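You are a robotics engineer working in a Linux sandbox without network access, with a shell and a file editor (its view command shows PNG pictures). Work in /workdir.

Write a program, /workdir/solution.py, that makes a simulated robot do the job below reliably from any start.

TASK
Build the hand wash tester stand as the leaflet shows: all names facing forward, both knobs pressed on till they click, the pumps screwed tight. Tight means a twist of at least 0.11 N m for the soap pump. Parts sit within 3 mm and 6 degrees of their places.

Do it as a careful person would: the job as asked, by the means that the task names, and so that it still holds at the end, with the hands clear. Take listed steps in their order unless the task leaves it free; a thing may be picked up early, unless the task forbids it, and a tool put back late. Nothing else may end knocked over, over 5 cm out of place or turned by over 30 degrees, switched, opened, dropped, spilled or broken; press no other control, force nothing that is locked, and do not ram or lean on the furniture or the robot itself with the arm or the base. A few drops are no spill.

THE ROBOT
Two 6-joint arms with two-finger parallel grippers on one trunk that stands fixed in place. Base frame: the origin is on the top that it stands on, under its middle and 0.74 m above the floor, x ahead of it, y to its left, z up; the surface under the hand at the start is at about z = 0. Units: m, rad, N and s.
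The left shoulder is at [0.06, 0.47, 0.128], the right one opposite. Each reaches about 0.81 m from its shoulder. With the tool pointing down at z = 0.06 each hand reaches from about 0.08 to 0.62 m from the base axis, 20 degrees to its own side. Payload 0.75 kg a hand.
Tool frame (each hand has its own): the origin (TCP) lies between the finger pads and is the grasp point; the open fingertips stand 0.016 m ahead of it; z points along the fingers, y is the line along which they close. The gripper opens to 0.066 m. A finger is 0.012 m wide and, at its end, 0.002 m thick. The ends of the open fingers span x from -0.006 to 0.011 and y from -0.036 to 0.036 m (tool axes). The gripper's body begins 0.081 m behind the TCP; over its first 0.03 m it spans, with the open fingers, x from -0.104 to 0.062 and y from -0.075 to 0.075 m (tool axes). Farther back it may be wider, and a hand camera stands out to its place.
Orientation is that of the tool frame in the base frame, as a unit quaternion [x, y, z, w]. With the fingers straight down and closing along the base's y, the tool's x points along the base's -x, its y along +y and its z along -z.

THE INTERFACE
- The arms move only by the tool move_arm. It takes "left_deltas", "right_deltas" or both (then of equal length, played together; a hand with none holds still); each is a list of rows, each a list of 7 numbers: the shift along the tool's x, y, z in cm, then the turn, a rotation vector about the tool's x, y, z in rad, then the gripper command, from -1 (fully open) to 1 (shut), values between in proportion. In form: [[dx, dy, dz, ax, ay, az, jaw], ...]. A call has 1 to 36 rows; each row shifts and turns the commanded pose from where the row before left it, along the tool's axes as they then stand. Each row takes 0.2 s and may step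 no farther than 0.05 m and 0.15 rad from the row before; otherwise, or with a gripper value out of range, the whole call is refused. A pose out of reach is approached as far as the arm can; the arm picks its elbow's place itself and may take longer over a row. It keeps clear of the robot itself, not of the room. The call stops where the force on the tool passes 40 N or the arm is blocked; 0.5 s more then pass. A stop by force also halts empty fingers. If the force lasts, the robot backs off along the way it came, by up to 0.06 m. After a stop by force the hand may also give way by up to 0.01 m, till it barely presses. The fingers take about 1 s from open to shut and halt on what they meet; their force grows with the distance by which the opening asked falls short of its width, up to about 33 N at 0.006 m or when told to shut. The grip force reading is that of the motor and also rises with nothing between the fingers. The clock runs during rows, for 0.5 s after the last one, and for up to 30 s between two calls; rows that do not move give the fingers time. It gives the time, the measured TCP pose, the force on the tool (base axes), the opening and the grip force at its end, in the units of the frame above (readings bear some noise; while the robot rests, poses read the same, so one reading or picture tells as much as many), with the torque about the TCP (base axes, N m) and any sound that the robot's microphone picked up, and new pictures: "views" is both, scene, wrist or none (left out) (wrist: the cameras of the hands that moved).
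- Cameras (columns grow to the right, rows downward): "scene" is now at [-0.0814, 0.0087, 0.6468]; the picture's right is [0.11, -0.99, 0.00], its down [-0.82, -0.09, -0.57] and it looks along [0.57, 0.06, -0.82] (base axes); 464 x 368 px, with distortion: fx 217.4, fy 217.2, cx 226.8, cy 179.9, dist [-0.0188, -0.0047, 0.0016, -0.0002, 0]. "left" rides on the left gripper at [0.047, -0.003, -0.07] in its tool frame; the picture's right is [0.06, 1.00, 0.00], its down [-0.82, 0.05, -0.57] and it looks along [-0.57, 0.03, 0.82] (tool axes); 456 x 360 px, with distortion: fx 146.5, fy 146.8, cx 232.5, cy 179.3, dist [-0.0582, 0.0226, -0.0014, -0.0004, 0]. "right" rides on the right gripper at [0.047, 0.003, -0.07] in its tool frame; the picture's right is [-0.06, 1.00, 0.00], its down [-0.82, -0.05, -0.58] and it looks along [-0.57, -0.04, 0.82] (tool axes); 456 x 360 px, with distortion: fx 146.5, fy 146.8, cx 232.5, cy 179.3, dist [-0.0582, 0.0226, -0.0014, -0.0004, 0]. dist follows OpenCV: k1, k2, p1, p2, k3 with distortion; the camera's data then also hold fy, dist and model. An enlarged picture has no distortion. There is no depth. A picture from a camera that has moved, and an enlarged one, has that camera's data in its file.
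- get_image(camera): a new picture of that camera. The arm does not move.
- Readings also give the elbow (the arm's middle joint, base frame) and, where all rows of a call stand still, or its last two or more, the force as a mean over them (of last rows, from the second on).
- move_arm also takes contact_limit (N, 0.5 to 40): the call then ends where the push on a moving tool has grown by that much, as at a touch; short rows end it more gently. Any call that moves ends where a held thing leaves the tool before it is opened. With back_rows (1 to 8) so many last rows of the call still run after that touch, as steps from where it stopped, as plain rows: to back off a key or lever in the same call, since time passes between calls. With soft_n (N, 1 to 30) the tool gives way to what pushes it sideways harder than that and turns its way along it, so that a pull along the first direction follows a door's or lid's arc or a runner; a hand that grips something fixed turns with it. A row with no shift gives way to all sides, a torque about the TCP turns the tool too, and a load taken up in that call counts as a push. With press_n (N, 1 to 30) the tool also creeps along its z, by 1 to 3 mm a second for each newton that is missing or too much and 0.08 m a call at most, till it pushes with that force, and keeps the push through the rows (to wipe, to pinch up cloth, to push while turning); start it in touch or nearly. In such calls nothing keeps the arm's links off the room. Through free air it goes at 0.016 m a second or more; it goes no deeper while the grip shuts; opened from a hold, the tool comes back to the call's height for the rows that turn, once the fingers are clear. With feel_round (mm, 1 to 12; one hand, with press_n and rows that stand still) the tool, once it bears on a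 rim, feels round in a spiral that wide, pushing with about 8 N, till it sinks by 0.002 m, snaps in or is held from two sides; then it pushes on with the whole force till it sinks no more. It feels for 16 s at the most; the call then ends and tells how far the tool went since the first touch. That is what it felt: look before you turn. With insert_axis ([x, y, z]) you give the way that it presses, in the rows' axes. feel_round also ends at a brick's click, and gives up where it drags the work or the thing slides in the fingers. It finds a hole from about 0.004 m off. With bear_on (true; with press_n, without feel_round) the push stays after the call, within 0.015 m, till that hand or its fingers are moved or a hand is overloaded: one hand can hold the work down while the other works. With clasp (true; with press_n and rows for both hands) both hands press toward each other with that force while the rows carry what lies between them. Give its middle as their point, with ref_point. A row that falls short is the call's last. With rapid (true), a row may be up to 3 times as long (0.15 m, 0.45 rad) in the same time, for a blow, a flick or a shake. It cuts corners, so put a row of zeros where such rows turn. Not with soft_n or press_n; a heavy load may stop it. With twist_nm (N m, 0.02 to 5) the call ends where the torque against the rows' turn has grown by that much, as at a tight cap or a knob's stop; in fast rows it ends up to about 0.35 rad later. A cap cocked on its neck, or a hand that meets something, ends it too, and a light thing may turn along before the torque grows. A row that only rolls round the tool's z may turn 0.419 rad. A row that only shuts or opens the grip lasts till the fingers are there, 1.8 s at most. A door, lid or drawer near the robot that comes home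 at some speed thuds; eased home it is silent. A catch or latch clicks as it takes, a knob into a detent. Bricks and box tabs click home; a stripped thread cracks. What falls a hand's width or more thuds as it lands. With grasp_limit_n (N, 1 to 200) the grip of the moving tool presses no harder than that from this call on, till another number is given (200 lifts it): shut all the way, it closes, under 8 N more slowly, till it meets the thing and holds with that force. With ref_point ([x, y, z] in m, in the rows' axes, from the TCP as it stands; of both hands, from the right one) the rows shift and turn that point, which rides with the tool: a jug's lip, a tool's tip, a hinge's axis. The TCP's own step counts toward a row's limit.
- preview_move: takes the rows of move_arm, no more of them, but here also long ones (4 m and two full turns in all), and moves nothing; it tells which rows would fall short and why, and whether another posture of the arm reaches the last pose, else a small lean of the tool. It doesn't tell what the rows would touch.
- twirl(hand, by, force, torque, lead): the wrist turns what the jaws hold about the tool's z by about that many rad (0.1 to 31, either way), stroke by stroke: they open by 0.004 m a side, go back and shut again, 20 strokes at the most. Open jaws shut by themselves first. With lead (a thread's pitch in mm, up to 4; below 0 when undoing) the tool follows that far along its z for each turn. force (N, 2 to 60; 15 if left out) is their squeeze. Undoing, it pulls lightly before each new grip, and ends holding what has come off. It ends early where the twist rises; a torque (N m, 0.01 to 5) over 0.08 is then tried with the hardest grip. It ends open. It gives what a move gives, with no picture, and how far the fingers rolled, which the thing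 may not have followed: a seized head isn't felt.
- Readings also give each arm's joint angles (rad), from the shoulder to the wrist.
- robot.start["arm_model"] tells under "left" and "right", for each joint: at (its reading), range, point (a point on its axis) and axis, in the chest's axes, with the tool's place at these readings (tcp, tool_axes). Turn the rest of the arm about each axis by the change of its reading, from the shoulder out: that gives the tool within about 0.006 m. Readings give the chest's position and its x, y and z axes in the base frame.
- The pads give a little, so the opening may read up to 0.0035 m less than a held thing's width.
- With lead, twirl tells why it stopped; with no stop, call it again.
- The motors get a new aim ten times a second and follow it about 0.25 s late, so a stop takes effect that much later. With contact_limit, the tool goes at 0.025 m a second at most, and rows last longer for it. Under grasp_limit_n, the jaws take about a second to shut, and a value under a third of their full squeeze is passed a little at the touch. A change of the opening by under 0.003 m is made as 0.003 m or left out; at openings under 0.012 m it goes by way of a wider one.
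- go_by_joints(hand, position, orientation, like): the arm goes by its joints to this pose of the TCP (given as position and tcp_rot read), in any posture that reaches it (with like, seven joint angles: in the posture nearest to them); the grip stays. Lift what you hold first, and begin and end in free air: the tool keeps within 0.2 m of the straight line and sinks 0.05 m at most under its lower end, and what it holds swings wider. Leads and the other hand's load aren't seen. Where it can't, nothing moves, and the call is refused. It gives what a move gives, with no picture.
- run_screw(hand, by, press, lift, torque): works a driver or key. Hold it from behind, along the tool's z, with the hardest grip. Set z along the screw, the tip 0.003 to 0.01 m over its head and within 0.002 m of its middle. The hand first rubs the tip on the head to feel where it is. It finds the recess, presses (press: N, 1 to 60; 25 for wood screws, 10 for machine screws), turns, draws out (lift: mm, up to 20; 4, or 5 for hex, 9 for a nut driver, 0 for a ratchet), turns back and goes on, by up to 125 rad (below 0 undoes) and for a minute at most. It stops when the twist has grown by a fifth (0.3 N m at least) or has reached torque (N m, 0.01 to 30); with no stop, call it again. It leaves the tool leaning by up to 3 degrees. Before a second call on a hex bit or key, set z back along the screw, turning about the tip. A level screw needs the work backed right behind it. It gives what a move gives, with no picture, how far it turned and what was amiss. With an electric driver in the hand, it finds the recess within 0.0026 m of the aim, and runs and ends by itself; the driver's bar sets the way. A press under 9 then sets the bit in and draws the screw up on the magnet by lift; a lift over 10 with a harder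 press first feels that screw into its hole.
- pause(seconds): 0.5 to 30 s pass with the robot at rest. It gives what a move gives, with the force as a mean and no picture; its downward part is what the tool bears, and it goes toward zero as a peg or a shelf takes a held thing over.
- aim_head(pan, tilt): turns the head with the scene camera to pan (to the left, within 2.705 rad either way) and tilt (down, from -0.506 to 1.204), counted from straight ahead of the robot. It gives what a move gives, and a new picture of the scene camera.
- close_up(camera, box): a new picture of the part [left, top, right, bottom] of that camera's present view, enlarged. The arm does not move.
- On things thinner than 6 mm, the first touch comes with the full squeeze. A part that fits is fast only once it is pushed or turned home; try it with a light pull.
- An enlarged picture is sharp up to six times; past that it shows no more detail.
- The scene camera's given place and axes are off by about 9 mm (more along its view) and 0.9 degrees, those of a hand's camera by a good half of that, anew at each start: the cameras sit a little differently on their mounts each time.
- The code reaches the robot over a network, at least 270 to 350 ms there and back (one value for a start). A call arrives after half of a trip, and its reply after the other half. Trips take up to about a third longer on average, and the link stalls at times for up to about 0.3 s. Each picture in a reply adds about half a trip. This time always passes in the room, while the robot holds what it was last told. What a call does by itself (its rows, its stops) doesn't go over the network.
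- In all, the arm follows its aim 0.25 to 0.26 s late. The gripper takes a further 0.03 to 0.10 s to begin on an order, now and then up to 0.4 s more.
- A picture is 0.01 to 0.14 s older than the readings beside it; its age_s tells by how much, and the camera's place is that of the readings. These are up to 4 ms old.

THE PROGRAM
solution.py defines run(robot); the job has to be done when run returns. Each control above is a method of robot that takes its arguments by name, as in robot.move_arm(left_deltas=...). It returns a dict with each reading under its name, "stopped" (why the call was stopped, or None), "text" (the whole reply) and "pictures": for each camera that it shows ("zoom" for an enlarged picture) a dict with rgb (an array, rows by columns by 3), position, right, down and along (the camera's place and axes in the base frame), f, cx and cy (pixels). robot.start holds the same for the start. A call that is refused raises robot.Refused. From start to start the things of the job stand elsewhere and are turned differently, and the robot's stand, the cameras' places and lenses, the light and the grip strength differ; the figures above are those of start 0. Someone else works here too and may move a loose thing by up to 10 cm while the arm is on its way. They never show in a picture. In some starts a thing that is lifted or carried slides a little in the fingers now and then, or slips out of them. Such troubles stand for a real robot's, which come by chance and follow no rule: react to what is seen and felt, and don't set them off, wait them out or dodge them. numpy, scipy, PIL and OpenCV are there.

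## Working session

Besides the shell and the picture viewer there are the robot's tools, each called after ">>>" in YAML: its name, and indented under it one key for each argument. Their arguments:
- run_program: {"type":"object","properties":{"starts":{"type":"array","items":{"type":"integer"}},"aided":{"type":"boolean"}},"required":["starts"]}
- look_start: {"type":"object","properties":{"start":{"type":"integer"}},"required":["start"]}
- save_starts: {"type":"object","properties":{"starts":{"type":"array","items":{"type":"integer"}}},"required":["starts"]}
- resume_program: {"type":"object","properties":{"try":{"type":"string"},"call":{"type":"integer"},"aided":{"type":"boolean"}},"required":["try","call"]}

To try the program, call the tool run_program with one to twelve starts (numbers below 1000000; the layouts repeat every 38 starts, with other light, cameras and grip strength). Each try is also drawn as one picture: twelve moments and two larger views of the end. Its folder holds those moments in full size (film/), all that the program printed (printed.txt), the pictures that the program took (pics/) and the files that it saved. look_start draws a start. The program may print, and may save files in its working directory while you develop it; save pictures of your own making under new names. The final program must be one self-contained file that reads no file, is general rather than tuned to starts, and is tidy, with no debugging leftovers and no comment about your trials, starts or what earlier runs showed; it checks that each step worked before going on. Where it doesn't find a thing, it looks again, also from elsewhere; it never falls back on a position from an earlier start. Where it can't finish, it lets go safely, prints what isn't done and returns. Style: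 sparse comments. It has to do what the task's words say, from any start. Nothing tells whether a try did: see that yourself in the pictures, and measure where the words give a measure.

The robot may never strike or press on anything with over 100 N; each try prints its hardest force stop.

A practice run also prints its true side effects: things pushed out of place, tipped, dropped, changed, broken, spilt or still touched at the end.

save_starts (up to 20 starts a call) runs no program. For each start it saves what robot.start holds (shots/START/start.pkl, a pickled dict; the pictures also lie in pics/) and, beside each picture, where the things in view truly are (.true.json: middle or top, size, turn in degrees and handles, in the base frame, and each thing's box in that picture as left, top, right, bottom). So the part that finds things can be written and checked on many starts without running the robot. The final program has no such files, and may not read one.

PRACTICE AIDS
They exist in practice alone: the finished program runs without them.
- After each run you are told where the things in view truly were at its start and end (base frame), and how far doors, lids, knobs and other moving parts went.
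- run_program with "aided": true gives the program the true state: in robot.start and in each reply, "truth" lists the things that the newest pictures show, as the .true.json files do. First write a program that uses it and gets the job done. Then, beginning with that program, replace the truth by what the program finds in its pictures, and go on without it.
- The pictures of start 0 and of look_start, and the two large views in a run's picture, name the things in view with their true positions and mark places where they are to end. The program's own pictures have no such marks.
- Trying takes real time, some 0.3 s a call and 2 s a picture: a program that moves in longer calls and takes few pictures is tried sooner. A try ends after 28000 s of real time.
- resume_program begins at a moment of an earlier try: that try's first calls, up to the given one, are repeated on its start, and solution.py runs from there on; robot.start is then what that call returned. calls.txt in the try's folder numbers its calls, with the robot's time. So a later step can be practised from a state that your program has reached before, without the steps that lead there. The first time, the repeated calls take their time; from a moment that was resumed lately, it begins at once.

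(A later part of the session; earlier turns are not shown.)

```bash
cd /workdir && cat src/35_things.py src/60_search.py
```

```text
# ---------------------------------------------------------------- the things of the job

class Kind:
    """A sort of thing. Sizes are in mm.

    grain: size of the features that it is found by; sides: how often it repeats in a turn (0: round);
    tilts: the angles that it can rest at; faces: the turns that change nothing but the place of its name;
    name_zone: half width, y, lower and upper end of the name.
    """

    def __init__(self, name, shape, tone, grain, sides, tilts=(0,), faces=(np.eye(4),), name_zone=None):
        self.name, self.shape, self.tone, self.grain, self.sides = name, shape, tone, grain, sides
        self.faces, self.name_zone = np.array(faces), name_zone
        self.middle = (shape.corners.min(0) + shape.corners.max(0)) / 2
        self.radius = norm(shape.corners - self.middle, axis=1).max()
        self.rests = [self.resting(spin(X, tilt * DEG)) for tilt in tilts]

    def resting(self, attitude):
        lowest = carry(attitude, self.shape.corners)[:, 2].min()
        return shift(-np.append(carry(attitude, self.middle)[:2], lowest)) @ attitude

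    @cached_property
    def tumbles(self):
        """Attitudes that it may end in after a fall."""
        if self.radius > 0.1:
            return [self.resting(spin(Y, a * DEG) @ spin(X, b * DEG)) for a in (0, 7, 14) for b in (-30, 0, 30)]
        turns = circle(8)[:8 // self.sides] if self.sides else [0]
        return [self.resting(spin(X, k * np.pi / 8) @ spin(Z, a)) for k in range(9) for a in (turns if k % 8 else [0])]

    def reach(self, pose):
        """Its radius as seen from above."""
        return norm((self.shape.corners - self.middle) @ pose[:2, :3].T, axis=1).max()

    def handled(self, holds, depth, standoff, entry, hover, balls):
        """It sinks `entry` into its place, from `hover` above, and is held `depth` ahead of the TCP.

        holds: for each height its diameter, or its widths along x and y. Only the first serves to put it in place.
        """
        self.depth, self.standoff, self.entry, self.hover = np.array([depth, standoff, entry, hover]) * MM
        self.holds, self.balls = np.outer(list(holds), Z) * MM, balls
        self.widths, grasps = np.array([np.resize(width, 3) * MM for width in holds.values()]), []
        for hold, width in zip(self.holds, holds.values()):
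            around = circle(4 if np.ndim(width) else 24)
            lean, side, ahead = map(np.ravel, np.meshgrid(circle(36), around, (depth, depth + 3.5)))
            grasps.append(shift((3.5 * X + np.outer(ahead, Z)) * MM) @ spin(Y, np.pi + lean) @ spin(Z, side) @ shift(-hold))
        self.grasps = np.concatenate(grasps)
        return self

    def pinched(self, width, ahead):
        """Adds grasps that close along z, on the rim of the first hold."""
        self.widths[0, 2] = width * MM
        rim = [shift((3.5 * X + ahead * Z) * MM) @ spin(X, way * np.pi / 2) @ spin(Z, circle(24)) for way in (-1, 1)]
        self.grasps = np.concatenate([self.grasps, np.concatenate(rim) @ shift(-self.holds[0])])
        return self

    def hold(self, grasps):
        """Which of the holds lies between the pads."""
        return norm(carry(grasps, self.holds) - self.depth * Z, axis=-1).argmin(-1)

    def width(self, grasps):
        return self.widths[self.hold(grasps), np.abs(grasps[..., 1, :3]).argmax(-1)]


def cage(half_x, half_y, z0, z1, r, n):
    return np.vstack([beads((x, y, z0), (x, y, z1), r, r, n) for x in (-half_x, half_x) for y in {-half_y, half_y}])


BASE = Kind("base", base_shape(), "wood", 6, 1)
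HOLDER = Kind("pump holder", holder_shape(), "wood", 6, 4)
LEAFLET = Kind("leaflet", leaflet_shape(), "white", 15, 1)
BAR_REST = Kind("bar rest", rest_shape(), "wood", 4, 2)
BAR = Kind("bar", bar_shape(), "metal", 4, 2, faces=spin(Z, circle(2))).handled(
    {3.5: (300, 40)}, 10, 55, 17, 40, np.vstack([beads((-144, y, 3.5), (144, y, 3.5), 8, 8, 20) for y in (-13, 13)]))
BAR.rests.insert(0, shift(REST_TOP * MM * Z))
BOTTLE = Kind("bottle", bottle_shape(), None, 5, 4, (0, 90), spin(Z, circle(4)), (13, -21, 38, 62)).handled(
    {56: (42, 42), 84: 22}, 5, 75, 20, 45,
    np.vstack([cage(12, 12, 11, 60, 13, 5), beads((0, 0, 83), (0, 0, 83), 14, 14, 1)]))
TILE = Kind("tile", tile_shape(), None, 3, 2, (0, 90),
            [flip @ half for flip in (np.eye(4), shift(0.03 * Z) @ spin(Y, np.pi)) for half in spin(Z, circle(2))],
            (11, -6, 18.5, 23.5)).handled(
    {24: (44, 12), 6: (44, 12)}, 9, 50, 12, 35, np.vstack([cage(x, 0, 6, 24, 8, 3) for x in (5, 16)]))
KNOB = Kind("knob", knob_shape(), "black", 3, 0, (0, 90)).handled(
    {10: 20}, 10, 50, 12, 35, beads((0, 0, 9), (0, 0, 9), 13, 13, 1))
PUMP = Kind("pump", pump_shape(), "white", 3, 0, (100, 86), spin(Z, circle(4))).handled(
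    {8.5: 30, -32: 4, -54: 4}, 8, 60, 5, 85,
    np.vstack([beads((0, 0, -63), (0, 0, -8), 4, 7, 8), beads((0, 0, 8), (0, 0, 33), 17, 26, 2)])).pinched(17, 23.5)
PARTS = (BOTTLE, TILE, BAR, KNOB, PUMP)


class Thing:
    def __init__(self, kind, colour=None, seat=None):
        self.kind, self.tone, self.name = kind, colour or kind.tone, f"{colour} {kind.name}" if colour else kind.name
        self.seat = seat
        self.pose = self.nozzle = self.lost_at = None
        self.rest = kind.rests[0]
        self.crooked = self.tumbled = self.placed = self.done = self.sought = False
        self.failures = self.detours = self.aimings = self.tightenings = self.wound = self.quality = 0
        self.evidence = np.zeros(len(kind.faces))

    @property
    def shape(self):
        return self.kind.shape if self.nozzle is None else pump_shape(self.nozzle)

    @property
    def middle(self):
        return carry(self.pose, self.kind.middle)

    @property
    def corners(self):
        return carry(self.pose, self.shape.corners)

    @property
    def front_known(self):
        return not self.kind.name_zone or np.diff(np.sort(self.evidence))[-1] >= 1

    @property
    def dropped(self):
        return self.lost_at is not None and self.kind in PARTS

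    @property
    def oddness(self):
        """How much better it has to fit in this attitude than in a usual one."""
        return 0.15 * (self.tumbled + (self.kind is KNOB) * (1 - self.pose[2, 2]))

    def adopt(self, trial):
        self.pose, self.rest, self.nozzle = trial.pose, trial.rest, None
        self.crooked, self.tumbled = trial.crooked, trial.tumbled
        self.evidence = -10.0 * ((self.pose @ self.kind.faces)[:, 2, 2] < -0.5) * (not self.dropped)

    def lose(self, where):
        self.pose, self.placed, self.done, self.lost_at = None, False, False, where * [1, 1, 0]

    def settled(self):
        """Its pose, put back exactly on what it rests on."""
        if self.crooked or self.placed:
            return self.pose
        turned = frame(levelled(self.pose @ inv(self.rest))[:3, :3]) @ self.rest
        return shift((self.middle - carry(turned, self.kind.middle)) * [1, 1, 0]) @ turned


def seat(x, y, z):
    return shift(np.array([x, y, z]) * MM)


def make_things():
    return ([Thing(kind) for kind in (BASE, LEAFLET, HOLDER, BAR_REST)] + [Thing(BAR, seat=seat(0, ROW_Y, BAR_Z))]
            + [Thing(BOTTLE, colour, seat(x, ROW_Y, POCKET_FLOOR)) for colour, x in zip(COLOURS, POCKET_X)]
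            + [Thing(TILE, colour, seat(x, SLOT_Y, SLOT_FLOOR)) for colour, x in zip(COLOURS, POCKET_X)]
            + [Thing(KNOB) for _ in POST_X] + [Thing(PUMP) for _ in POCKET_X])


# ---------------------------------------------------------------- finding things

def table_grid(step):
    axes = [np.linspace(low, high, 2 * int((high - low) / step) + 3)[1::2] for low, high in TABLE.T]
    return np.array([(x, y, 0) for x in axes[0] for y in axes[1]])


def sweep(view, thing, rest, centre, radius):
    """For each turn of a thing that rests near `centre`, its best few (score, pose) by its outline."""
    kind, eye = thing.kind, view.pose[:3, 3]
    cell, level = kind.grain / 2 * MM, carry(rest, kind.middle)[2]

    def flat(points):
        xy = eye + (points - eye) * (level - eye[2]) / np.minimum(points[:, 2:] - eye[2], -0.05) - centre
        return (xy[:, 0] + 1j * xy[:, 1]) / cell

    def channels(z, polar=1.0, plain=1.0):
        doubled = z * z / (np.abs(z) + 1e-9)
        return np.stack([polar * z.real, polar * z.imag, plain * doubled.real, plain * doubled.imag], -1).astype(np.float32)

    sides = kind.sides if abs(rest[2, 2]) > 0.9 else 1
    yaws = circle(int(2 * np.pi * kind.reach(rest) / cell / 4 / sides) + 1) / sides if sides else np.zeros(1)
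    outlines = []
    for pose in shift(centre) @ spin(Z, yaws) @ rest:
        index, points, out, outline = kind.shape.seen_from(carry(inv(pose), eye))
        at, ahead, outside = (flat(carry(pose, (points + MM * d)[outline])) for d in (0, kind.shape.along[index], out))
        normal = 1j * (ahead - at) / (np.abs(ahead - at) + 1e-9)
        outlines.append((pose, at, normal * np.sign((normal.conj() * (outside - at)).real)))
    half, slack = int(max(np.abs(at).max() for _, at, _ in outlines)) + 2, int(radius / cell) + 1
    x, y = np.mgrid[-half - slack:half + slack + 1, -half - slack:half + slack + 1] * cell
    uv = view.project(centre + np.stack([x, y, 0 * x + level], -1))
    image = sample(view.tone(thing.tone), uv)
    fall = -ndimage.gaussian_filter(image, 1.3, (1, 0)) - 1j * ndimage.gaussian_filter(image, 1.3, (0, 1))
    plain = (1 + REVERSED.get(thing.tone, -1)) / 2
    field = channels(fall / (np.abs(fall) + 0.06 - 0.04 * plain) * view.inside(uv), 1 - plain, plain)
    found = []
    for pose, at, normal in outlines:
        template = np.zeros((2 * half + 1, 2 * half + 1, 4), np.float32)
        np.add.at(template, (np.rint(at.real).astype(int) + half, np.rint(at.imag).astype(int) + half), channels(normal))
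        scores = cv2.matchTemplate(field, template, cv2.TM_CCORR)
        for _ in range(1 if kind.sides else 2 if sides else 6):
            _, score, _, (j, i) = cv2.minMaxLoc(scores)
            found.append((score / len(at), shift(cell * np.array([i - slack, j - slack, 0])) @ pose))
            cv2.circle(scores, (j, i), 10, -np.inf, -1)
    return found


def places_for(room, thing):
    """Where to search for a thing: (rest, centre, radius, bonus)."""
    kind, holder, places = thing.kind, room.all(HOLDER)[0], []
    for k, rest in enumerate(kind.rests + (kind.tumbles if thing.dropped else [])):
        usual = k < len(kind.rests)
        radius = np.clip(kind.grain * MM * 0.8 / np.ptp(carry(rest, kind.shape.points)[:, 2]), 0.03, 0.1)
        places += [(rest, centre, radius, 0.08 * (k == 0) if usual else -0.04) for centre in table_grid(2 * radius)
                   if usual or thing.tone in COLOURS or norm(centre - thing.lost_at) < 0.1 + radius]
    if thing.dropped and kind is not PUMP:
        seats = [other.seat for other in room.all(kind)] if kind.sides else free_seats(room, thing)[::24]
        places += [(shift(pose[2, 3] * Z), levelled(room.base.pose @ pose)[:3, 3], 0.003, 0.3) for pose in seats]
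    if kind is PUMP and holder.pose is not None:
        places += [(shift(HOLDER_TOP * MM * Z), carry(levelled(holder.pose), (x, y, 0)), 0.025, 0.3)
                   for x, y in itertools.product((-0.052, 0, 0.052), repeat=2)]
    return places


def candidates(room, views, thing):
    """Where the thing might be, the likeliest first: (score, pose, rest, view)."""
    key, known = (thing.kind, thing.tone, str(thing.lost_at)), views[0].maps
    if key not in known:
        found, spread = [], np.random.default_rng(0).uniform(-1.1, 1.1, (1, 1500, 3)) * [1, 1, 0]
        for rest, centre, radius, bonus in places_for(room, thing):
            patch = centre + carry(rest, thing.kind.middle) + spread * radius
            left = np.ones(patch.shape[:2], bool)
            for view in sorted(views, key=lambda view: -view.inside(view.project(patch), 10).sum()):
                uv = view.project(patch)
                likely = left & view.inside(uv) & ((sample(view.tone(thing.tone), uv) > 0.5) | (thing.tone in REVERSED))
                likely[likely] = ~explained(room, thing, patch[likely], view.pose[:3, 3])
                left &= ~view.inside(uv, 10)
                if likely.sum() > 2 and between(centre - view.pose[:3, 3], -Z) < 1.05:
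                    found += [(score + bonus, pose, rest, view)
                              for score, pose in sweep(view, thing, rest, centre, radius) if score + bonus / 3 > 0.19]
        known[key] = sorted(found, key=lambda option: -option[0])
    return known[key]


def explained(room, thing, points, eye):
    """Which points are in line with a known thing of the same colour."""
    alike = room.screens(thing, *(other for other in room.things if other.tone != thing.tone or other.kind not in PARTS))
    return hidden(points + 0.2 * unit(points - eye), eye, alike)


def surfaced(room, thing, pose, eye):
    """The pose brought toward the eye till it is free of all known things."""
    poses = shift(np.outer(np.arange(0, 0.13, 0.003), unit(eye - carry(pose, thing.kind.middle)))) @ pose
    gaps = clearance(place_balls(poses, thing.kind.balls * [1, 1, 1, 0.45]), room.screens(thing), 0.002, floor=False)
    return poses[np.argmax(gaps > 0)]


def lumps(kind, pose):
    """Points well inside a thing."""
    return carry(pose, np.vstack([(s.centre + s.corners[::len(s.corners) // 8]) / 2 for s in kind.shape.solids]))


def sight_of(room, thing, view, slack):
    """Fits a resting thing that may be `slack` mm off. The sight's `quality` tells how well it fits."""
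    kind, pose = thing.kind, thing.settled()
    pivot = carry(pose, kind.holds[0] if kind is PUMP else kind.middle)  # a pump rocks on its collar
    turning = slack * MM / kind.reach(pose) / DEG * bool(kind.sides or abs(pose[2, 2]) < 0.9)
    tipping = 6 if thing.crooked or kind is PUMP else 0.4
    if thing.tumbled:
        ray = unit(view.pose[:3, 3] - pivot)
        axes = turn(unit(np.cross(Z, ray)) * between(Z, ray))
        guess = Guess(pose, [slack + 1, slack + 1, 7] + [min(0.4 / kind.radius, 13)] * 3, pivot, axes)
    else:
        guess = Guess(pose, (slack, slack, 2.5 if thing.crooked else 1.1, tipping, tipping, turning), pivot)
    sight = Sight(view, thing.shape, thing.tone, guess, screens=room.screens(thing, *room.all(BAR_REST)))
    sight.seek(guess, kind.grain, 800)
    sight = fit_from_many(sight, 16 if thing.crooked or thing.tone in REVERSED else 5)
    sight.quality = sight.share * min(sight.cover / 0.5, sight.count / 20, 1)
    inner = lumps(kind, np.eye(4))
    inner = inner[sight.shows(inner)]
    if thing.tone not in REVERSED:
        sight.quality *= min(sample(sight.tone, sight.pixels(inner)[None]).mean() / 0.4, 1) if len(inner) else 0
    return sight


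def read_name(thing, sight):
    """Adds to the evidence on which face bears the name: print is rough, a blank face is smooth."""
    half, y, low, high = thing.kind.name_zone
    z, x = np.mgrid[low:high:0.5, -half:half:0.5]
    for k, face in enumerate(thing.kind.faces):
< truncated lines 282-303 >
...misses(trial.uv)) / np.maximum(1.2 * trial.scale, 1.5), 0, 1)
            scores[angle] = np.sum(np.where(trial.outline, trial.weight * close - 0.45, 2.3 * trial.weight * close - 0.3))
            scores[angle] += 2 * (angle == thing.nozzle)
    thing.nozzle = max(scores, key=scores.get, default=None)


def pump_pose(pump, sight):
    """Only its nozzle tells how a pump is rolled, and one in the holder can't be sunk into it."""
    pose = sight.thing.pose @ spin(Z, -rotvec((inv(pump.pose) @ sight.thing.pose)[:3, :3])[2])
    sight.thing = Guess(pose)
    find_nozzle(pump, sight)
    in_holder = np.isclose(pump.rest[2, 3], HOLDER_TOP * MM)
    return shift(in_holder * max(HOLDER_TOP * MM - pose[2, 3], 0) * Z) @ pose


def measure(room, thing, view, slack):
    """Updates a thing from a view, if it is about where it was."""
    sight = sight_of(room, thing, view, slack)
    note("measure", thing.name, sight.quality, sight.cover, offset(thing.pose, sight.thing.pose, thing.middle) / U6, show=[sight])
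    if sight.quality < {"white": 0.5, "black": 0.7}.get(thing.tone, 0.55):
        return False
    thing.pose = pump_pose(thing, sight) if thing.kind is PUMP else sight.thing.pose
    thing.quality = sight.quality
    if thing.kind.name_zone:
        read_name(thing, sight)
    return True


def trials(room, thing, views):
    """Copies of the thing at its likeliest places, a few for each sort of attitude: (score, copy, view)."""
    kind, others, sorts = thing.kind, room.screens(thing, *room.all(BAR_REST)), {}
    supports = [other for other in room.things if other.kind is BAR_REST or thing.dropped and other.kind is not LEAFLET]
    solids = [(solid, np.eye(4)) for solid in FIXTURES] + room.screens(thing, *supports)
    for score, pose, rest, view in candidates(room, views, thing):
        trial, eye, inner = copy(thing), view.pose[:3, 3], lumps(kind, pose)
        trial.pose, trial.rest, trial.nozzle = pose, rest, None
        trial.tumbled = any(rest is tumble for tumble in kind.tumbles)
        tried = sorts.setdefault((trial.tumbled, round(rest[2, 2])), [])
        if (len(tried) >= 6 or any(norm(inner[:, None] - t, axis=2).min(1).max() < 0.26 * kind.reach(pose) for t in tried)
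                or any(solid.gap(carry(inv(at), inner[:8])).min() < 0 for solid, at in solids)
                or explained(room, thing, inner, eye).mean() > 0.5):
            continue
        if thing.dropped and trial.corners[:, 2].min() < 0.005:
            trial.pose = surfaced(room, thing, pose, eye)
            trial.tumbled |= (trial.pose - pose)[2, 3] > 0.005
        trial.crooked = trial.tumbled or kind is PUMP and rest[2, 2] > 0.9
        if hidden(lumps(kind, trial.pose), eye, others).mean() < 0.7:
            tried.append(inner)
            yield score, trial, view


def spot(room, thing, camera, views):
    """Finds a thing in views from where the camera now is, and confirms it in a close-up. Returns the rival fits."""
    fits = []
    for score, trial, view in trials(room, thing, views):
        sight = sight_of(room, trial, view, thing.kind.grain)
        trial.pose = sight.thing.pose
        fits.append((sight.quality + score * (0.3 if thing.dropped else 1) - trial.oddness, trial, sight))
    fits = [(trial, sight) for _, trial, sight in sorted(fits, key=lambda f: -f[0]) if sight.quality > 0.45 + trial.oddness]
    note("spot", thing.name, [(round(float(s.quality), 2), int(t.tumbled)) for t, s in fits[:3]])
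    for trial, _ in fits[:2]:
        thing.adopt(trial)
        if measure(room, thing, camera.shoot(thing.corners), 2):
            return [(rival, sight) for rival, sight in fits if norm(rival.middle - thing.middle) < 0.05][:12]
    thing.pose = None
    return []


def decide(room, thing, rivals, view):
    """One view leaves the pose of a fallen thing in doubt: takes the fit that also holds in a second one."""
    thing.pose = None
    for trial, first in rivals:
        second = sight_of(room, trial, view, 5)
        first.thing, first.camera = second.thing, Guess(first.view.pose, (3, 3, 3, 0, 0, 0))
        first.camera.u[:3] = (carry(second.thing.pose, thing.kind.middle) - trial.middle) / 0.003
        fit([first, second])
        trial.pose, trial.quality = second.thing.pose, first.share * second.share * min(second.count / 20, 1) - trial.oddness
    thing.adopt(max((trial for trial, _ in rivals), key=lambda trial: trial.quality))
    note("decided", thing.name, thing.tumbled, sorted(round(float(t.quality), 2) for t, _ in rivals)[-4:], thing.middle / MM, thing.pose[2, :3])
    thing.tumbled = False


def spot_all(room, things, camera, views):
    """What is found but fits poorly, or may have fallen, has to stand a second look, from elsewhere."""
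    for thing, rivals in [(thing, spot(room, thing, camera, views)) for thing in things]:
        fallen = rivals and (thing.dropped or thing.oddness > 0.1)
        if fallen or rivals and thing.quality < 0.7:
            def worth(eyes):
                clear = np.mean([~hidden(p, eyes, room.screens(thing)) for p in lumps(thing.kind, thing.pose)[::3]], 0)
                return clear + np.minimum(between(eyes - thing.middle, views[0].pose[:3, 3] - thing.middle), 0.6)

            with suppress(Failed):
                look_closely(room, thing, worth, thing.failures, rivals if fallen else ())


def survey(room, things):
    """Looks for things all over the table with the scene camera."""
    room.park()
    xs, ys = ((0.02, 0.3), (0.28, 0.68)), ((-0.48, -0.14), (-0.17, 0.17), (0.14, 0.52))
    views = [room.head.shoot(np.array(list(itertools.product(x, y, (0, 0.05)))), 0) for x in xs for y in ys]
    spot_all(room, things, room.head, views)


def best_viewpoint(room, target, distances, worth, seed=0):
    """The arm and the free pose from which its camera sees the target, by the worth of the camera's place."""
    poses, options = viewpoints(target, distances, 1500, seed=seed), []
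    for arm in room.arms:
        q, eyes = arm.solve(poses), (poses @ arm.mount)[:, :3, 3]
        merit = np.where((arm.leeway(q) > 0.05) & (poses[:, 2, 3] > 0.1), worth(eyes), -9)
        merit -= 0.04 * np.abs(q - arm.q).max(1) + 0.2 * np.maximum(np.abs(q[:, 3]) - 1.2, 0)
        best = np.argsort(-merit)[:400]
        best = best[(merit[best] > -5) & (room.transit_gap(arm, q[best]) > 0.03)]
        options += [(merit[k], arm, poses[k]) for k in best[:1]]
    if not options:
        raise Failed("no hand can get a view of that place")
    return max(options, key=lambda option: option[0])[1:]


def visit(room, arm, pose):
    room.park(room.other(arm))
    room.travel(arm, pose)


def look_closely(room, thing, worth, seed, rivals=()):
    arm, pose = best_viewpoint(room, thing.middle, (0.17, 0.4),
                               lambda eyes: worth(eyes) - norm(eyes - thing.middle, axis=1), seed)
    visit(room, arm, pose)
    view = arm.shoot(thing.corners, 20 if rivals else 8)
    if rivals:
        decide(room, thing, rivals, view)
    if not measure(room, thing, view, 4):
        raise Lost(thing)


def explore(room, things, looks):
    """Searches with the hands' cameras, first where a thing was lost and where the scene camera can't see."""
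    points, rng = table_grid(0.02) + 0.01 * Z, np.random.default_rng(looks)
    need = 0.03 + hidden(points, room.head.eye()[:3, 3], room.screens())
    need *= clearance(np.append(points, 0 * points[:, :1], 1)[:, None], room.obstacles(), floor=False) > 0.008
    need += sum(2 * np.exp(-(norm(points - thing.lost_at, axis=1) / 0.09) ** 2)
                for thing in things if thing.pose is None and thing.lost_at is not None)
    need *= np.min([norm(points - arm.shoulder, axis=1) for arm in room.arms], 0) < 0.68
    close = norm(points[:, None] - points, axis=2) < 0.09
    for look in range(looks):
        missing = [thing for thing in things if thing.pose is None]
        if not missing:
            return
        zone = close[np.argmax(close @ need)]
        target, toward = np.average(points[zone], 0, need[zone] + 1e-9), unit(Z + rng.normal(0, 0.2, 3))
        try:
            arm, pose = best_viewpoint(room, target, (0.25, 0.33), lambda eyes: unit(eyes - target) @ toward, look)
            visit(room, arm, pose)
            view = arm.shoot(points[zone], 25)
            spot_all(room, missing, arm, [view])
            need[view.inside(view.project(points), 20) & ~hidden(points, view.pose[:3, 3], room.screens())] *= 0.1
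        except Failed as failure:
            print(failure)
        need[zone] *= 0.4


def read_faces(room, thing):
    """Looks at the faces that may bear the name."""
    for look in range(3):
        if thing.front_known:
            break
        faces = (thing.pose @ thing.kind.faces)[thing.evidence > thing.evidence.max() - 1]
        half, y, low, _ = np.array(thing.kind.name_zone) * MM

        def worth(eyes):
            clear = [~np.any([hidden(carry(face, [1.3 * x, y, low]), eyes, room.screens(thing)) for x in (-half, half)], 0)
                     * np.clip(-4 * unit(eyes - carry(face, [0, y, low])) @ face[:3, 1] - 1.2, 0, 1) for face in faces]
            return np.minimum(np.sum(clear, 0), len(faces) - 1)

        look_closely(room, thing, worth, look)


def find_front(room, thing):
    read_faces(room, thing)
    if thing.kind.name_zone and thing.front_known:
        face = thing.kind.faces[np.argmax(thing.evidence)]
        thing.pose, thing.rest = thing.pose @ face, thing.rest @ face
        thing.evidence = 1.5 * (np.arange(len(thing.evidence)) == 0)


def find_leaflet(room):
    guess = Guess(shift(0.52 * X), (15, 50, 0, 0, 0, 3))
    sight = Sight(room.head.shoot(), LEAFLET.shape, "white", guess)
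    sight.reversed = -1
    sight.seek(guess, LEAFLET.grain, 3000)
    fit([sight], (8, 5))
    note("leaflet", sight.share, guess.pose[:3, 3] * 1000, show=[sight])
    room.all(LEAFLET)[0].pose = guess.pose


def fit_stand(room, view, pose, slack=2.5, screens=()):
    """Fits the base with all that is on it: its pose, and how many edge samples were found and expected."""
    room.put_base(levelled(pose))
    guess = Guess(room.base.pose, (slack, slack, 1.2, 0.4, 0.4, slack / 3), room.base.middle)
    camera = Guess(view.pose, (0, 0, 0 if room.ready else 25, 0, 0, 0), axes=view.pose[:3, :3])
    sights = [Sight(view, Shape(thing.shape.step).join(thing.shape, inv(guess.pose) @ thing.pose), thing.tone, guess,
                    camera, room.screens(thing) + list(screens))
              for thing in room.things if thing is room.base or thing.placed and thing.kind.sides]
    if slack > 3:
        sights[0].seek(guess, slack, 800)
    fit(sights, (4, 2.5, 1.5, 1) if room.ready else (8, 6, 4, 2.5, 1.5, 1))
    found, expected = sum(s.count for s in sights), sum(s.outline.sum() for s in sights)
    note("base", found / max(expected, 1), found, offset(pose, guess.pose, view.pose[:3, 3] * [1, 1, 0]) / U6, np.sqrt(np.diag(guess.covariance)) / U6, show=sights)
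    room.put_base(pose)
    return guess.pose, found, expected


def see_base(room, view, screens=(), slack=2.5):
    """Updates the base's pose, if the view shows enough of it. False if it isn't there."""
    pose, found, expected = fit_stand(room, view, room.base.pose, slack, screens)
    if found > max(0.55 * expected, 40):
        room.put_base(pose)
    return found > 0.55 * (expected - 50)


def spot_base(room, camera):
    view, tried, fits = camera.shoot(), [], []
    for _, pose, _, _ in candidates(room, [view], room.base):
        corners = carry(pose, BASE.shape.corners)
        if len(tried) < 8 and all(np.abs(corners - other).max() > 0.025 for other in tried):
            tried.append(corners)
            fits.append(fit_stand(room, view, pose, 6))
    for pose, _, _ in sorted(fits, key=lambda f: -f[1] / (f[2] + 20))[:2]:
        pose, found, expected = fit_stand(room, camera.shoot(carry(pose, BASE.shape.corners)), pose)
        if found > max(0.55 * (expected - 50), 40):
            return levelled(pose)
    return None


def find_base(room):
    """Looks for the base with the scene camera, then with those of the free hands."""
    room.put_base(None)
    room.put_base(spot_base(room, room.head))
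    for arm in room.arms:
        if room.base.pose is None and not arm.held:
            visit(room, arm, shift((0.22, 0.1 * arm.side, 0.27)) @ spin(Y, np.pi))
            room.put_base(spot_base(room, arm))
            room.park(arm)
    if room.base.pose is None:
        room.base.failures += 1
        raise Failed("the base is nowhere to be seen")


def check_base(room):
    room.park()
    view = room.head.shoot()
    if room.base.pose is None or not see_base(room, view, slack=5):
        find_base(room)
    return view


def count_pumps(room):
    """A neck that shows its colour bears no pump; any other does."""
    for bottle in room.all(BOTTLE):
        rim = carry(bottle.pose, (NECK_TOP * Z + 8 * spin(Z, circle(12))[:, :3, 0]) * MM)
        bare = sample(room.picture.tone(bottle.tone), room.picture.project(rim)[None]).mean() > 0.06
        booked = [pump for pump in room.all(PUMP) if pump.placed and norm((pump.seat - bottle.seat)[:2, 3]) < 0.01]
        missing = sorted((pump for pump in room.all(PUMP) if pump.pose is None), key=lambda pump: pump.sought)
        for pump in (booked if bare else [] if booked else missing[:1]):
            pump.seat = shift((*bottle.seat[:2, 3], THREAD_TOP * MM))
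            pump.pose, pump.placed, pump.crooked, pump.wound = room.base.pose @ pump.seat, True, True, 0
            if bare:
                pump.lose(pump.middle)
            note("neck", bottle.name, bare)


def refresh(room, wanted):
    """Checks that the loose things are where they were, and looks for the ones that aren't."""
    before, room.picture = room.picture, check_base(room)
    if wanted.kind is PUMP:
        count_pumps(room)
    loose = [thing for thing in room.things if not thing.placed and thing.kind not in (BASE, LEAFLET, BAR_REST)]
    for thing in loose if before else ():
        if thing.pose is None or hidden(thing.corners, room.head.eye()[:3, 3], room.screens(thing)).mean() > 0.6:
            continue
        uv = room.picture.project(thing.corners)
        patch = np.stack(np.meshgrid(*np.linspace(uv.min(0) - 2, uv.max(0) + 2, 30).T), -1)
        alike = np.corrcoef([sample(view.rgb, patch).ravel() for view in (before, room.picture)])[0, 1]
        if not alike > 0.9 and not measure(room, thing, room.head.shoot(thing.corners), 5):
            thing.lose(thing.middle)
    missing = [thing for thing in loose if thing.pose is None]
    if any(not thing.sought or thing is wanted for thing in missing):
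        survey(room, missing)
        room.unseen = []
        explore(room, missing, 4 + 4 * wanted.failures * (wanted.pose is None))
    for thing in loose:
        thing.sought = thing.pose is None
    bar, rest = room.all(BAR) + room.all(BAR_REST)
    if rest.pose is None and bar.pose is not None:
        rest.pose = levelled(bar.pose)
```

```bash
cd /workdir && cat src/80_handling.py src/90_job.py; cat exp/e16.py; cat tools/mk.sh
```

```text
# ---------------------------------------------------------------- taking and placing

def refit(room, thing, view, pose, spreads, axes=np.eye(3)):
    """Fits a thing that most likely is at `pose`. The farther off a fit lies, the better it has to be."""
    kind, pivot = thing.kind, carry(pose, thing.kind.holds[0])

    def sight(spread, tone):
        return Sight(view, kind.shape, tone, Guess(pose, spread, pivot, axes), screens=room.screens(thing))

    def unmoved(tone):
        result = sight(np.minimum(spreads[0], (1, 1, 1, 0.3, 0.3, 0.3)), tone)
        fit([result], (1.5, 1, 0.8))
        return result

    still = unmoved(thing.tone)
    if still.coloured and 0.3 < still.share < 0.8:  # in deep shade its edges show no colour
        still = max(still, unmoved("metal"), key=lambda option: option.share)
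    old_edges = still.pixels(np.vstack([still.points, kind.shape.ridges]))
    for spread, tries in zip(spreads, (1,) if still.share > 0.8 else (16,) if still.share > 0.42 else (16, 150)):
        moved = fit_from_many(sight(spread, thing.tone), tries)
        change = offset(pose, moved.thing.pose, pivot) / np.repeat([0.004, 8 * DEG], 3)
        margin = 0.45 if kind is KNOB else min(0.12 + 0.04 * change @ change, 0.3)
        new_edges = np.sum(norm(moved.pixels(moved.points)[moved.good, None] - old_edges, axis=2).min(1) > 2.5)
        support = new_edges if kind is TILE else moved.count
        needed = still.outline.sum() / 2 if kind is PUMP else 0  # seen end on, a pump would fit any circle
        if moved.share > max(still.share + margin, 0.6 if kind is PUMP else 0.68) and support > max(needed, 10):
            return moved
    return still


def check_hold(arm):
    if arm.opening < arm.held.kind.width(arm.grasp) - 0.008:
        thing, arm.held = arm.held, None
        thing.lose(arm.pose[:3, 3])
        raise Failed(f"the {thing.name} slipped out of the fingers")


def see_held(room, arm, view):
    """Updates how the held thing sits in the fingers. Returns what it hides."""
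    check_hold(arm)
    thing, spreads = arm.held, [(4, 0.6, 4, 1.5, 8, 1.5), (7, 0.6, 7, 1.5, 22, 1.5)]
    sight = refit(room, thing, view, view.tool @ arm.grasp, spreads, view.tool[:3, :3])
    note("held", thing.name, sight.share, sight.count, offset(arm.grasp, inv(view.tool) @ sight.thing.pose, carry(arm.grasp, thing.kind.holds[0])) / U6, show=[sight])
    thing.quality = sight.share
    if sight.share > 0.55:
        arm.grasp = inv(view.tool) @ sight.thing.pose
    return [(solid, view.tool @ arm.grasp) for solid in thing.shape.solids]


def reach_in(arm, tool, opening, distance):
    """Moves the fingers along their own line to a pose."""
    near = tool @ shift(-0.008 * Z)
    arm.jaw = opening
    arm.glide(tool @ shift(-distance * Z), near, step=0.008, dwell=2, contact_limit=18)
    arm.learn(near)
    arm.glide(tool, start=near, step=0.003)
    note("at grasp", offset(tool, arm.pose, tool[:3, 3]) / U6)


def take(room, arm, thing, grasp):
    kind, width = thing.kind, thing.kind.width(grasp)
    arm.jaw = OPEN
    visit(room, arm, thing.pose @ inv(grasp) @ shift(-kind.standoff * Z))
    if not measure(room, thing, arm.shoot(thing.corners, 25), 6):
        raise Lost(thing)
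    slack = widest(room, arm, thing, thing.pose, grasp, WIDE)
    if not slack or not len(usable(thing, grasp[None])):
        raise Failed(f"the {thing.name} needs another grasp")
    tool = thing.pose @ inv(grasp)
    reach_in(arm, tool, width + slack, 0.85 * kind.standoff)
    arm.grip(0, grasp_limit_n=200)
    note("gripped", thing.name, arm.opening * 1000, arm.reading("gripper_force"))
    if not -0.005 < arm.opening - width < 0.003:
        raise Failed(f"the fingers missed the {thing.name}")
    slid = carry(inv(arm.pose) @ thing.pose - grasp, kind.holds[kind.hold(grasp)])
    arm.held, arm.grasp, arm.origin = thing, shift(slid * [1, 0, 1]) @ grasp, shift(way_out(kind, thing.pose)) @ tool
    thing.pose, thing.crooked, thing.tumbled = None, False, False
    arm.glide(arm.origin, step=0.008)
    see_held(room, arm, arm.shoot())


def let_go(arm, distance, slack=0):
    thing, arm.held = arm.held, None
    if thing:
        thing.pose = arm.pose @ arm.grasp
    arm.grip(arm.opening + max(slack, NARROW) + MM)
    arm.glide(arm.pose @ shift(-distance * Z), step=0.01)


def look_at_stand(room, arm):
    view = arm.shoot()
    if not see_base(room, view, see_held(room, arm, view) if arm.held else ()):
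        raise Lost(room.base)


def check_seat(room, arm, thing):
    """Looks closely whether a thing sits in its place."""
    sight = refit(room, thing, arm.shoot(thing.corners, 15), thing.pose, [(2, 2, 4, 5, 5, 3), (3, 3, 6, 12, 12, 5)])
    error = offset(thing.pose, sight.thing.pose, thing.middle)
    note("seated", thing.name, sight.share, sight.cover, error / U6, show=[sight])
    if sight.count < 0.5 * (sight.outline.sum() - 15):
        raise Lost(thing)
    if norm(error[:2]) > 0.004 or error[2] > 0.0028 or norm(error[3:]) > 5.5 * DEG:
        thing.pose, thing.placed, thing.done, thing.crooked = sight.thing.pose, False, False, True
        raise Failed(f"the {thing.name} sits badly")


def inspect(room, base):
    """A last look at the tiles, which nothing locks in their slots."""
    target, front = (base.pose @ seat(0, SLOT_Y, BASE_TOP))[:3, 3], unit(Z - base.pose[:3, 1])
    arm, pose = best_viewpoint(room, target, (0.2, 0.27), lambda eyes: 3 * unit(eyes - target) @ front, base.failures)
    arm.jaw = OPEN
    visit(room, arm, pose)
    if not see_base(room, arm.shoot(base.corners)):
        raise Lost(base)
    for tile in room.all(TILE):
        check_seat(room, arm, tile)
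    base.done = True


def push_till_click(arm, clicks):
    """Pushes straight down, harder and harder, till more than so many clicks have been heard."""
    start = arm.pose
    with suppress(Failed):
        for force in (7, 12, 17, 22, 26, 30, 33, 34):
            if arm.link.clicks == clicks and (start - arm.pose)[2, 3] < 0.01:
                arm.lean(force * Z)
                note("lean", arm.reading("contact_force"), (arm.pose - start)[:3, 3] / MM)
    arm.take_over()
    return arm.link.clicks > clicks


def feel_in(arm, place, start, width):
    """Lowers the held thing from just over its place and feels it in. True if it gets there."""
    kind, home = arm.held.kind, place @ inv(arm.grasp)

    def miss():
        return offset(home, arm.pose, place[:3, 3])

    inward = 0.001 * unit((arm.shoulder - home[:3, 3]) * [1, 1, 0])  # a push sends the soft arm outward
    arm.glide(*[shift(inward + (kind.entry + h) * Z) @ home for h in (0.007, -0.006)], start=start, step=0.003)
    note("before", miss() / U6)
    on_rim = miss()[2] > kind.entry - 0.004
    if on_rim:
        arm.press(10, feel_round=width)
    cocked = on_rim and kind is PUMP and miss()[2] > 0.0005
    if cocked:
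        note("cocked", miss() / U6)
        arm.glide(home, step=0.002)
    if cocked or not on_rim or kind.sides and miss()[2] > 0.003:
        arm.press(10, 2 * DEG * bool(kind.sides) * np.sin(np.arange(1, 13) * np.pi / 3), arm.pose[2, :3])
    note("felt", miss() / U6, arm.opening * 1000)
    check_hold(arm)
    above, beside = (0.003, 0.011) if kind is PUMP else (0.0055, 0.0075)
    return miss()[2] < above and norm(miss()[:2]) < beside


def insert(room, arm, seat):
    """Lines the held thing up over its seat by the hand's camera and puts it in."""
    thing, kind, clicks = arm.held, arm.held.kind, room.link.clicks

    def tool_at(height):
        return room.base.pose @ seat @ shift(height * Z) @ inv(arm.grasp)

    def look():
        """Returns how far beside its seat the thing points."""
        look_at_stand(room, arm)
        change = np.abs(offset(planned, tool_at(0), planned[:3, 3]))
        if thing.quality < 0.38 or np.any(change > np.repeat([0.01, 6 * DEG], 3)):
            raise Failed(f"the {thing.name} has slid in the fingers")
        return norm(offset(tool_at(0), arm.pose, carry(room.base.pose @ seat, kind.shape.corners[:, 2].min() * Z))[:2])

    def go_to(*heights):
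        arm.glide(*map(tool_at, heights), step=0.006, dwell=2)
        arm.learn(tool_at(heights[-1]))

    planned = tool_at(0)
    visit(room, arm, tool_at(kind.hover))
    for attempt in range(3):
        for _ in range(4):
            if look() < 0.0035 or kind is not PUMP:  # a pump's tube enters from up here
                break
            go_to(kind.hover + 0.008, kind.hover)
        top = tool_at(kind.entry + 0.012)
        go_to(0.95 * kind.hover, kind.entry + 0.012)
        if look() < 0.009 and (arm.pose - top)[2, 3] < 0.011 and feel_in(arm, room.base.pose @ seat, top, 6 + attempt):
            thing.done = kind is KNOB and push_till_click(arm, clicks)
            thing.seat, thing.placed = seat, True
            slack = widest(room, arm, thing, room.base.pose @ seat, arm.grasp, PAST_NOZZLE) if kind is PUMP else 0
            let_go(arm, kind.standoff, slack)
            arm.grip(OPEN)
            room.put_base(room.base.pose)
            if kind.sides:
                look_at_stand(room, arm)
                check_seat(room, arm, thing)
            return
        arm.glide(shift(0.6 * kind.entry * Z) @ arm.pose, tool_at(kind.hover), step=0.006)
    if kind is KNOB and thing.dropped:  # upside down it looks much the same
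        arm.grasp = arm.grasp @ shift(2 * kind.middle) @ spin(Y, np.pi)
    raise Failed(f"the {thing.name} won't go in")


def set_down(room, arm, pose):
    thing, kind = arm.held, arm.held.kind
    visit(room, arm, shift(0.035 * Z) @ pose @ inv(arm.grasp))
    see_held(room, arm, arm.shoot())
    near = shift(0.008 * Z) @ pose @ inv(arm.grasp)
    arm.glide(near, step=0.006, dwell=2)
    arm.learn(near)
    arm.glide(shift(-0.0095 * Z) @ near, start=near, step=0.003)
    let_go(arm, kind.standoff)
    arm.grip(OPEN)
    thing.pose, thing.rest = pose, kind.resting(pose)
    if not measure(room, thing, arm.shoot(thing.corners, 25), 5):
        raise Lost(thing)


def bring(room, thing):
    """Moves a thing to its seat, or else to a place from where that can be done."""
    fresh = not room.bearer
    if fresh:
        if thing.pose is None:
            raise Failed(f"the {thing.name} is nowhere to be seen")
        find_front(room, thing)
        arm, grasp, _, _ = plan(room, thing, feasible(room, thing, thing.pose[None]))
        note("take", thing.name, arm.name, thing.middle, (thing.pose @ inv(grasp))[:3, 2])
        take(room, arm, thing, grasp)
    arm = room.bearer
    _, _, seat, pose = plan(room, thing, {arm: (arm.grasp[None], np.zeros(1))}, fresh or thing.failures % 2)
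    if seat is None:
        note("stage", pose[:3, 3])
        thing.detours += 1
        set_down(room, arm, pose)
    else:
        note("insert", seat[0, 3], (room.base.pose @ seat @ inv(arm.grasp))[:3, 2])
        insert(room, arm, seat)


def check_name(room, thing):
    """Reads once more, on the stand, which way a name faces."""
    thing.evidence = np.where(thing.kind.faces[:, 2, 2] > 0, 0.3 * thing.evidence, -10)
    measure(room, thing, room.head.shoot(thing.corners, 4), 1)
    note("name", thing.name, thing.evidence)
    if thing.evidence.argmax():  # it takes a close look to be sure of that
        thing.evidence = np.minimum(thing.evidence, thing.evidence[0] + 0.9)
        read_faces(room, thing)
    room.put_base(room.base.pose)
    if thing.evidence.max() > thing.evidence[0] + 1:
        thing.placed, thing.crooked = False, True
        raise Failed(f"the name on the {thing.name} doesn't face forward")
    thing.done = True


def from_above(room, arm, thing, height, angles, opening):
    """Upright poses of the pads' middle over a thing on the stand, and their joint angles; only the free ones."""
    tools = shift(thing.pose[:3, 3] + height * Z) @ spin(Z, angles) @ spin(Y, np.pi) @ shift(-PADS)
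    q = arm.solve(tools)
    free = (arm.leeway(q - arm.zero) > 0.02) & (clearance(arm.balls(q, opening), room.obstacles(thing)) > 0)
    return tools[free], q[free]


def nearest_arm(room, thing, height, opening):
    for arm in sorted(room.arms, key=lambda arm: norm(arm.shoulder - thing.middle)):
        if len(from_above(room, arm, thing, height, circle(12), opening)[0]):
            return arm
    raise Failed(f"no hand reaches over the {thing.name}")


def press_home(room, knob):
    """Pushes a knob that hasn't clicked with the fingertips."""
    arm, clicks = nearest_arm(room, knob, 0.034, 0.006), room.link.clicks
    tools, q = from_above(room, arm, knob, 0.034, circle(12), 0.006)
    tool, before, arm.jaw = tools[np.argmin(np.abs(q[:, 5]))], knob.middle, 0.006
    visit(room, arm, shift(0.05 * Z) @ tool)
    look_at_stand(room, arm)
    reach_in(arm, shift(knob.middle - before) @ tool, 0.006, 0.04)
    knob.done = push_till_click(arm, clicks)
    arm.glide(shift(0.05 * Z) @ tool)
    if not knob.done:
        knob.placed, knob.crooked = not knob.failures % 2, True
        raise Failed("the knob didn't click")


# ---------------------------------------------------------------- the job

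def get_ready(room):
    room.park()
    room.head.wide = View(room.link.call("aim_head", pan=0, tilt=1.0)["pictures"]["scene"])
    find_base(room)
    if not calibrate(room, room.base):
        raise Failed("the hands' pictures of the base don't agree")
    find_leaflet(room)
    room.ready = True


def count_knobs(room):
    """After a pop either knob may be loose, till as many clicks stand as there are knobs on."""
    knobs = [knob for knob in room.all(KNOB) if knob.placed]
    if room.link.clicks != sum(knob.done for knob in knobs):
        for knob in knobs:
            knob.done = room.link.clicks >= len(knobs)


def next_thing(room):
    """In the leaflet's order; within a step, far places first, and things that gave trouble last."""
    for kind in PARTS + (BASE,):
        things = [thing for thing in room.all(kind) if not thing.done]
        if things:
            def rank(thing):
                far = carry(room.base.pose, thing.seat[:3, 3])[1] if kind.name_zone and room.base.pose is not None else 0
                return thing.failures + thing.detours - 7 * (thing.placed or thing.lost_at is not None), far
            return room.bearer.held if room.bearer else min(things, key=rank)


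def work_on(room, thing):
    if room.bearer:
        check_base(room)
        see_held(room, room.bearer, room.bearer.shoot())
    else:
        refresh(room, thing)
    checkpoint(room)  # note(
    if thing is room.base:
        inspect(room, thing)
    elif not thing.placed:
        bring(room, thing)
    elif thing.kind is BAR:
        thing.done = True
    else:
        {KNOB: press_home, PUMP: screw}.get(thing.kind, check_name)(room, thing)


def recover(room):
    """Frees the hands after a failed step. A thing that is still held stays in the hand."""
    for arm in room.arms:
        arm.bias = np.zeros(6)
        with suppress(Failed):
            arm.take_over()
            if arm.held:
                arm.grip(0)
                check_hold(arm)
        for _ in range(4 if arm.held else 2):
            with suppress(Failed):
                if arm.pose[2, 3] < 0.2:
                    if not arm.held and arm.jaw < arm.opening - 0.002:
                        arm.grip(arm.opening + (PAST_NOZZLE if on_collar(arm) else NARROW))
                    arm.glide(shift(0.025 * Z) @ arm.pose if arm.held else arm.pose @ shift(-0.03 * Z))


def leave(room):
    """Puts down what is still held and takes the hands away."""
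    arm = room.bearer
    if arm:
        with suppress(Failed):
            visit(room, arm, arm.origin)
            arm.glide(shift(-way_out(arm.held.kind, arm.origin @ arm.grasp)) @ arm.origin, step=0.005, contact_limit=18)
        with suppress(Failed):
            let_go(arm, 0.06)
    for arm in room.arms:
        with suppress(Failed):
            room.park(arm)


def carry_out(room):
    while thing := next_thing(room) if room.ready else room.base:
        if max(thing.failures + thing.detours, room.base.failures) > 14:
            return
        try:
            work_on(room, thing) if room.ready else get_ready(room)
        except (Failed, ValueError, cv2.error) as failure:  # a fit breaks down on a picture that shows too little
            print(f"{thing.name}: {failure}")
            note("FAILED", thing.name, str(failure))
            thing.failures += 1
            recover(room)
        count_knobs(room)


def run(robot):
    room = Room(robot)
    for arm in room.arms:
        arm.take_over()
    carry_out(room)
    leave(room)
    undone = [thing.name for thing in room.things if thing.kind in PARTS and not thing.done]
    print("The stand is built." if room.base.done else "Not done: " + ", ".join(undone + ["the last check"]))
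    finale(room)  # note(
# first bottle and first tiles are put in the wrong way round on purpose
_ff = find_front; _bad = set()
def find_front(room, thing):
    _ff(room, thing)
    if thing.kind.name_zone and thing.name not in _bad and thing.tone in ('yellow', 'purple'):
        _bad.add(thing.name)
        face = thing.kind.faces[1 if thing.kind is TILE or thing.tone == 'yellow' else 2]
        thing.pose, thing.rest = thing.pose @ face, thing.rest @ face
        note('SPOILT', thing.name)
_nt = next_thing
def next_thing(room):
    t = _nt(room)
    return None if t.kind is BAR else t
#!/bin/sh
# mk.sh eN [run call]
cd /workdir; (cat src/*.py exp/debug.py; echo "RUN,CALL='$2',${3:-0}"; cat exp/$1.py) > solution.py; python -m py_compile solution.py
```

```bash
cd /workdir && grep -n "def read_name" -A24 src/60_search.py; grep -n -E "name|SPOILT|take|FAILED|insert|stage" runs/045_start356/debug.txt | head -90
```

```text
126:def read_name(thing, sight):
127-    """Adds to the evidence on which face bears the name: print is rough, a blank face is smooth."""
128-    half, y, low, high = thing.kind.name_zone
129-    z, x = np.mgrid[low:high:0.5, -half:half:0.5]
130-    for k, face in enumerate(thing.kind.faces):
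131-        points = carry(face, np.stack([x, 0 * x + y, z], -1) * MM)
132-        pose, uv = sight.thing.pose @ face, sight.pixels(points)
133-        facing = -unit(sight.camera.pose[:3, 3] - carry(sight.thing.pose, points.mean((0, 1)))) @ pose[:3, 1]
134-        sharpness = abs(np.linalg.det([uv[0, 2] - uv[0, 0], uv[2, 0] - uv[0, 0]])) / norm(uv[2, 0] - uv[0, 0])
135-        if facing > 0.25 and sharpness > 0.6 and sight.shows(points[::3, ::3].reshape(-1, 3)).all():
136-            shade = sample(sight.view.rgb.mean(2), uv)
137-            strokes = ndimage.gaussian_filter(shade, (2.5, 1)) - ndimage.gaussian_filter(shade, (2.5, 3.5))
138-            rough = np.percentile(np.abs(strokes), 80) / shade.mean() + 1e-6
139-            lower, upper = cv2.resize(sample(sight.tone, uv), (2, 2), interpolation=cv2.INTER_AREA).max(1)
140-            if thing.kind is BOTTLE and (lower > 0.45 or upper > 0.85):
141-                rough = 1e-6  # a label would cover the colour, all but the rings printed on its upper half
142-            note("  face", k, facing, sharpness, rough)
143-            thing.evidence[k] += np.clip(2 * np.log(rough / 0.034), -1, 1.5) * min(2.5 * facing * sharpness, 2)
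144-
145-
146-def find_nozzle(thing, sight):
147-    scores = {}
148-    for angle in circle(72):
149-        trial = Sight(sight.view, pump_shape(angle), "white", sight.thing, sight.camera, sight.screens)
150-        if carry(sight.thing.pose, trial.shape.solids[-1].corners)[:, 2].min() > -0.004 and trial.choose():
59:[75 249s] take pink bottle left [0.32 0.27 0.05] [ 0.01 -0.17 -0.98]
64:[82 269s] insert -0.09 [-0.   -0.17 -0.99]
82:[99 300s] name pink bottle [ 0.45  0.   -2.    0.  ]
88:[102 308s] SPOILT yellow bottle
89:[102 308s] take yellow bottle left [0.23 0.33 0.05] [-0.11  0.13 -0.98]
94:[109 325s] insert -0.03 [ 0.    0.17 -0.98]
107:[124 352s] name yellow bottle [ 0.45  0.   -2.    0.  ]
112:[127 357s] take green bottle left [0.32 0.46 0.05] [ 0.  0. -1.]
117:[134 375s] insert 0.03 [-0. -0. -1.]
130:[149 402s] name green bottle [ 0.45  0.   -2.    0.  ]
136:[152 410s] SPOILT purple bottle
137:[152 410s] take purple bottle left [0.12 0.03 0.05] [-0. -0. -1.]
142:[160 433s] insert 0.09 [ 0.  0. -1.]
155:[175 460s] name purple bottle [0.45 0.   3.   0.  ]
158:[177 465s] FAILED purple bottle the name on the purple bottle doesn't face forward
161:[182 473s] take purple bottle left [0.29 0.15 0.05] [ 0. -0. -1.]
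166:[189 489s] insert 0.09 [ 0. -0. -1.]
179:[204 520s] name purple bottle [ 0.45  0.   -2.    0.  ]
185:[207 528s] take pink tile right [0.13 0.12 0.01] [-0.01  0.17 -0.98]
192:[214 541s] insert -0.09 [-0.17  0.   -0.99]
204:[229 570s] name pink tile [  1.35   0.   -10.   -10.  ]
207:[230 570s] SPOILT yellow tile
208:[230 570s] take yellow tile left [0.26 0.25 0.01] [ 0.  0. -1.]
215:[237 588s] insert -0.03 [ 0. -0. -1.]
228:[252 632s] name yellow tile [  0.45   0.9  -10.   -10.  ]
231:[254 638s] FAILED yellow tile the name on the yellow tile doesn't face forward
237:[260 650s] take green tile left [0.41 0.28 0.02] [ 0.  0. -1.]
243:[267 666s] insert 0.03 [ 0. -0. -1.]
255:[283 702s] name green tile [  1.35   0.   -10.   -10.  ]
258:[284 702s] SPOILT purple tile
259:[284 702s] take purple tile left [0.2  0.24 0.01] [ 0.  0. -1.]
267:[291 718s] stage [0.11 0.07 0.  ]
275:[302 739s] take yellow tile left [0.35 0.03 0.03] [ 0. -0. -1.]
281:[309 756s] insert -0.03 [ 0. -0. -1.]
294:[324 788s] name yellow tile [  0.45  -0.6  -10.   -10.  ]
300:[327 796s] take purple tile left [0.11 0.07 0.01] [ 0. -0. -1.]
307:[335 819s] insert 0.09 [ 0. -0. -1.]
319:[350 848s] name purple tile [  1.35   0.   -10.   -10.  ]
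```

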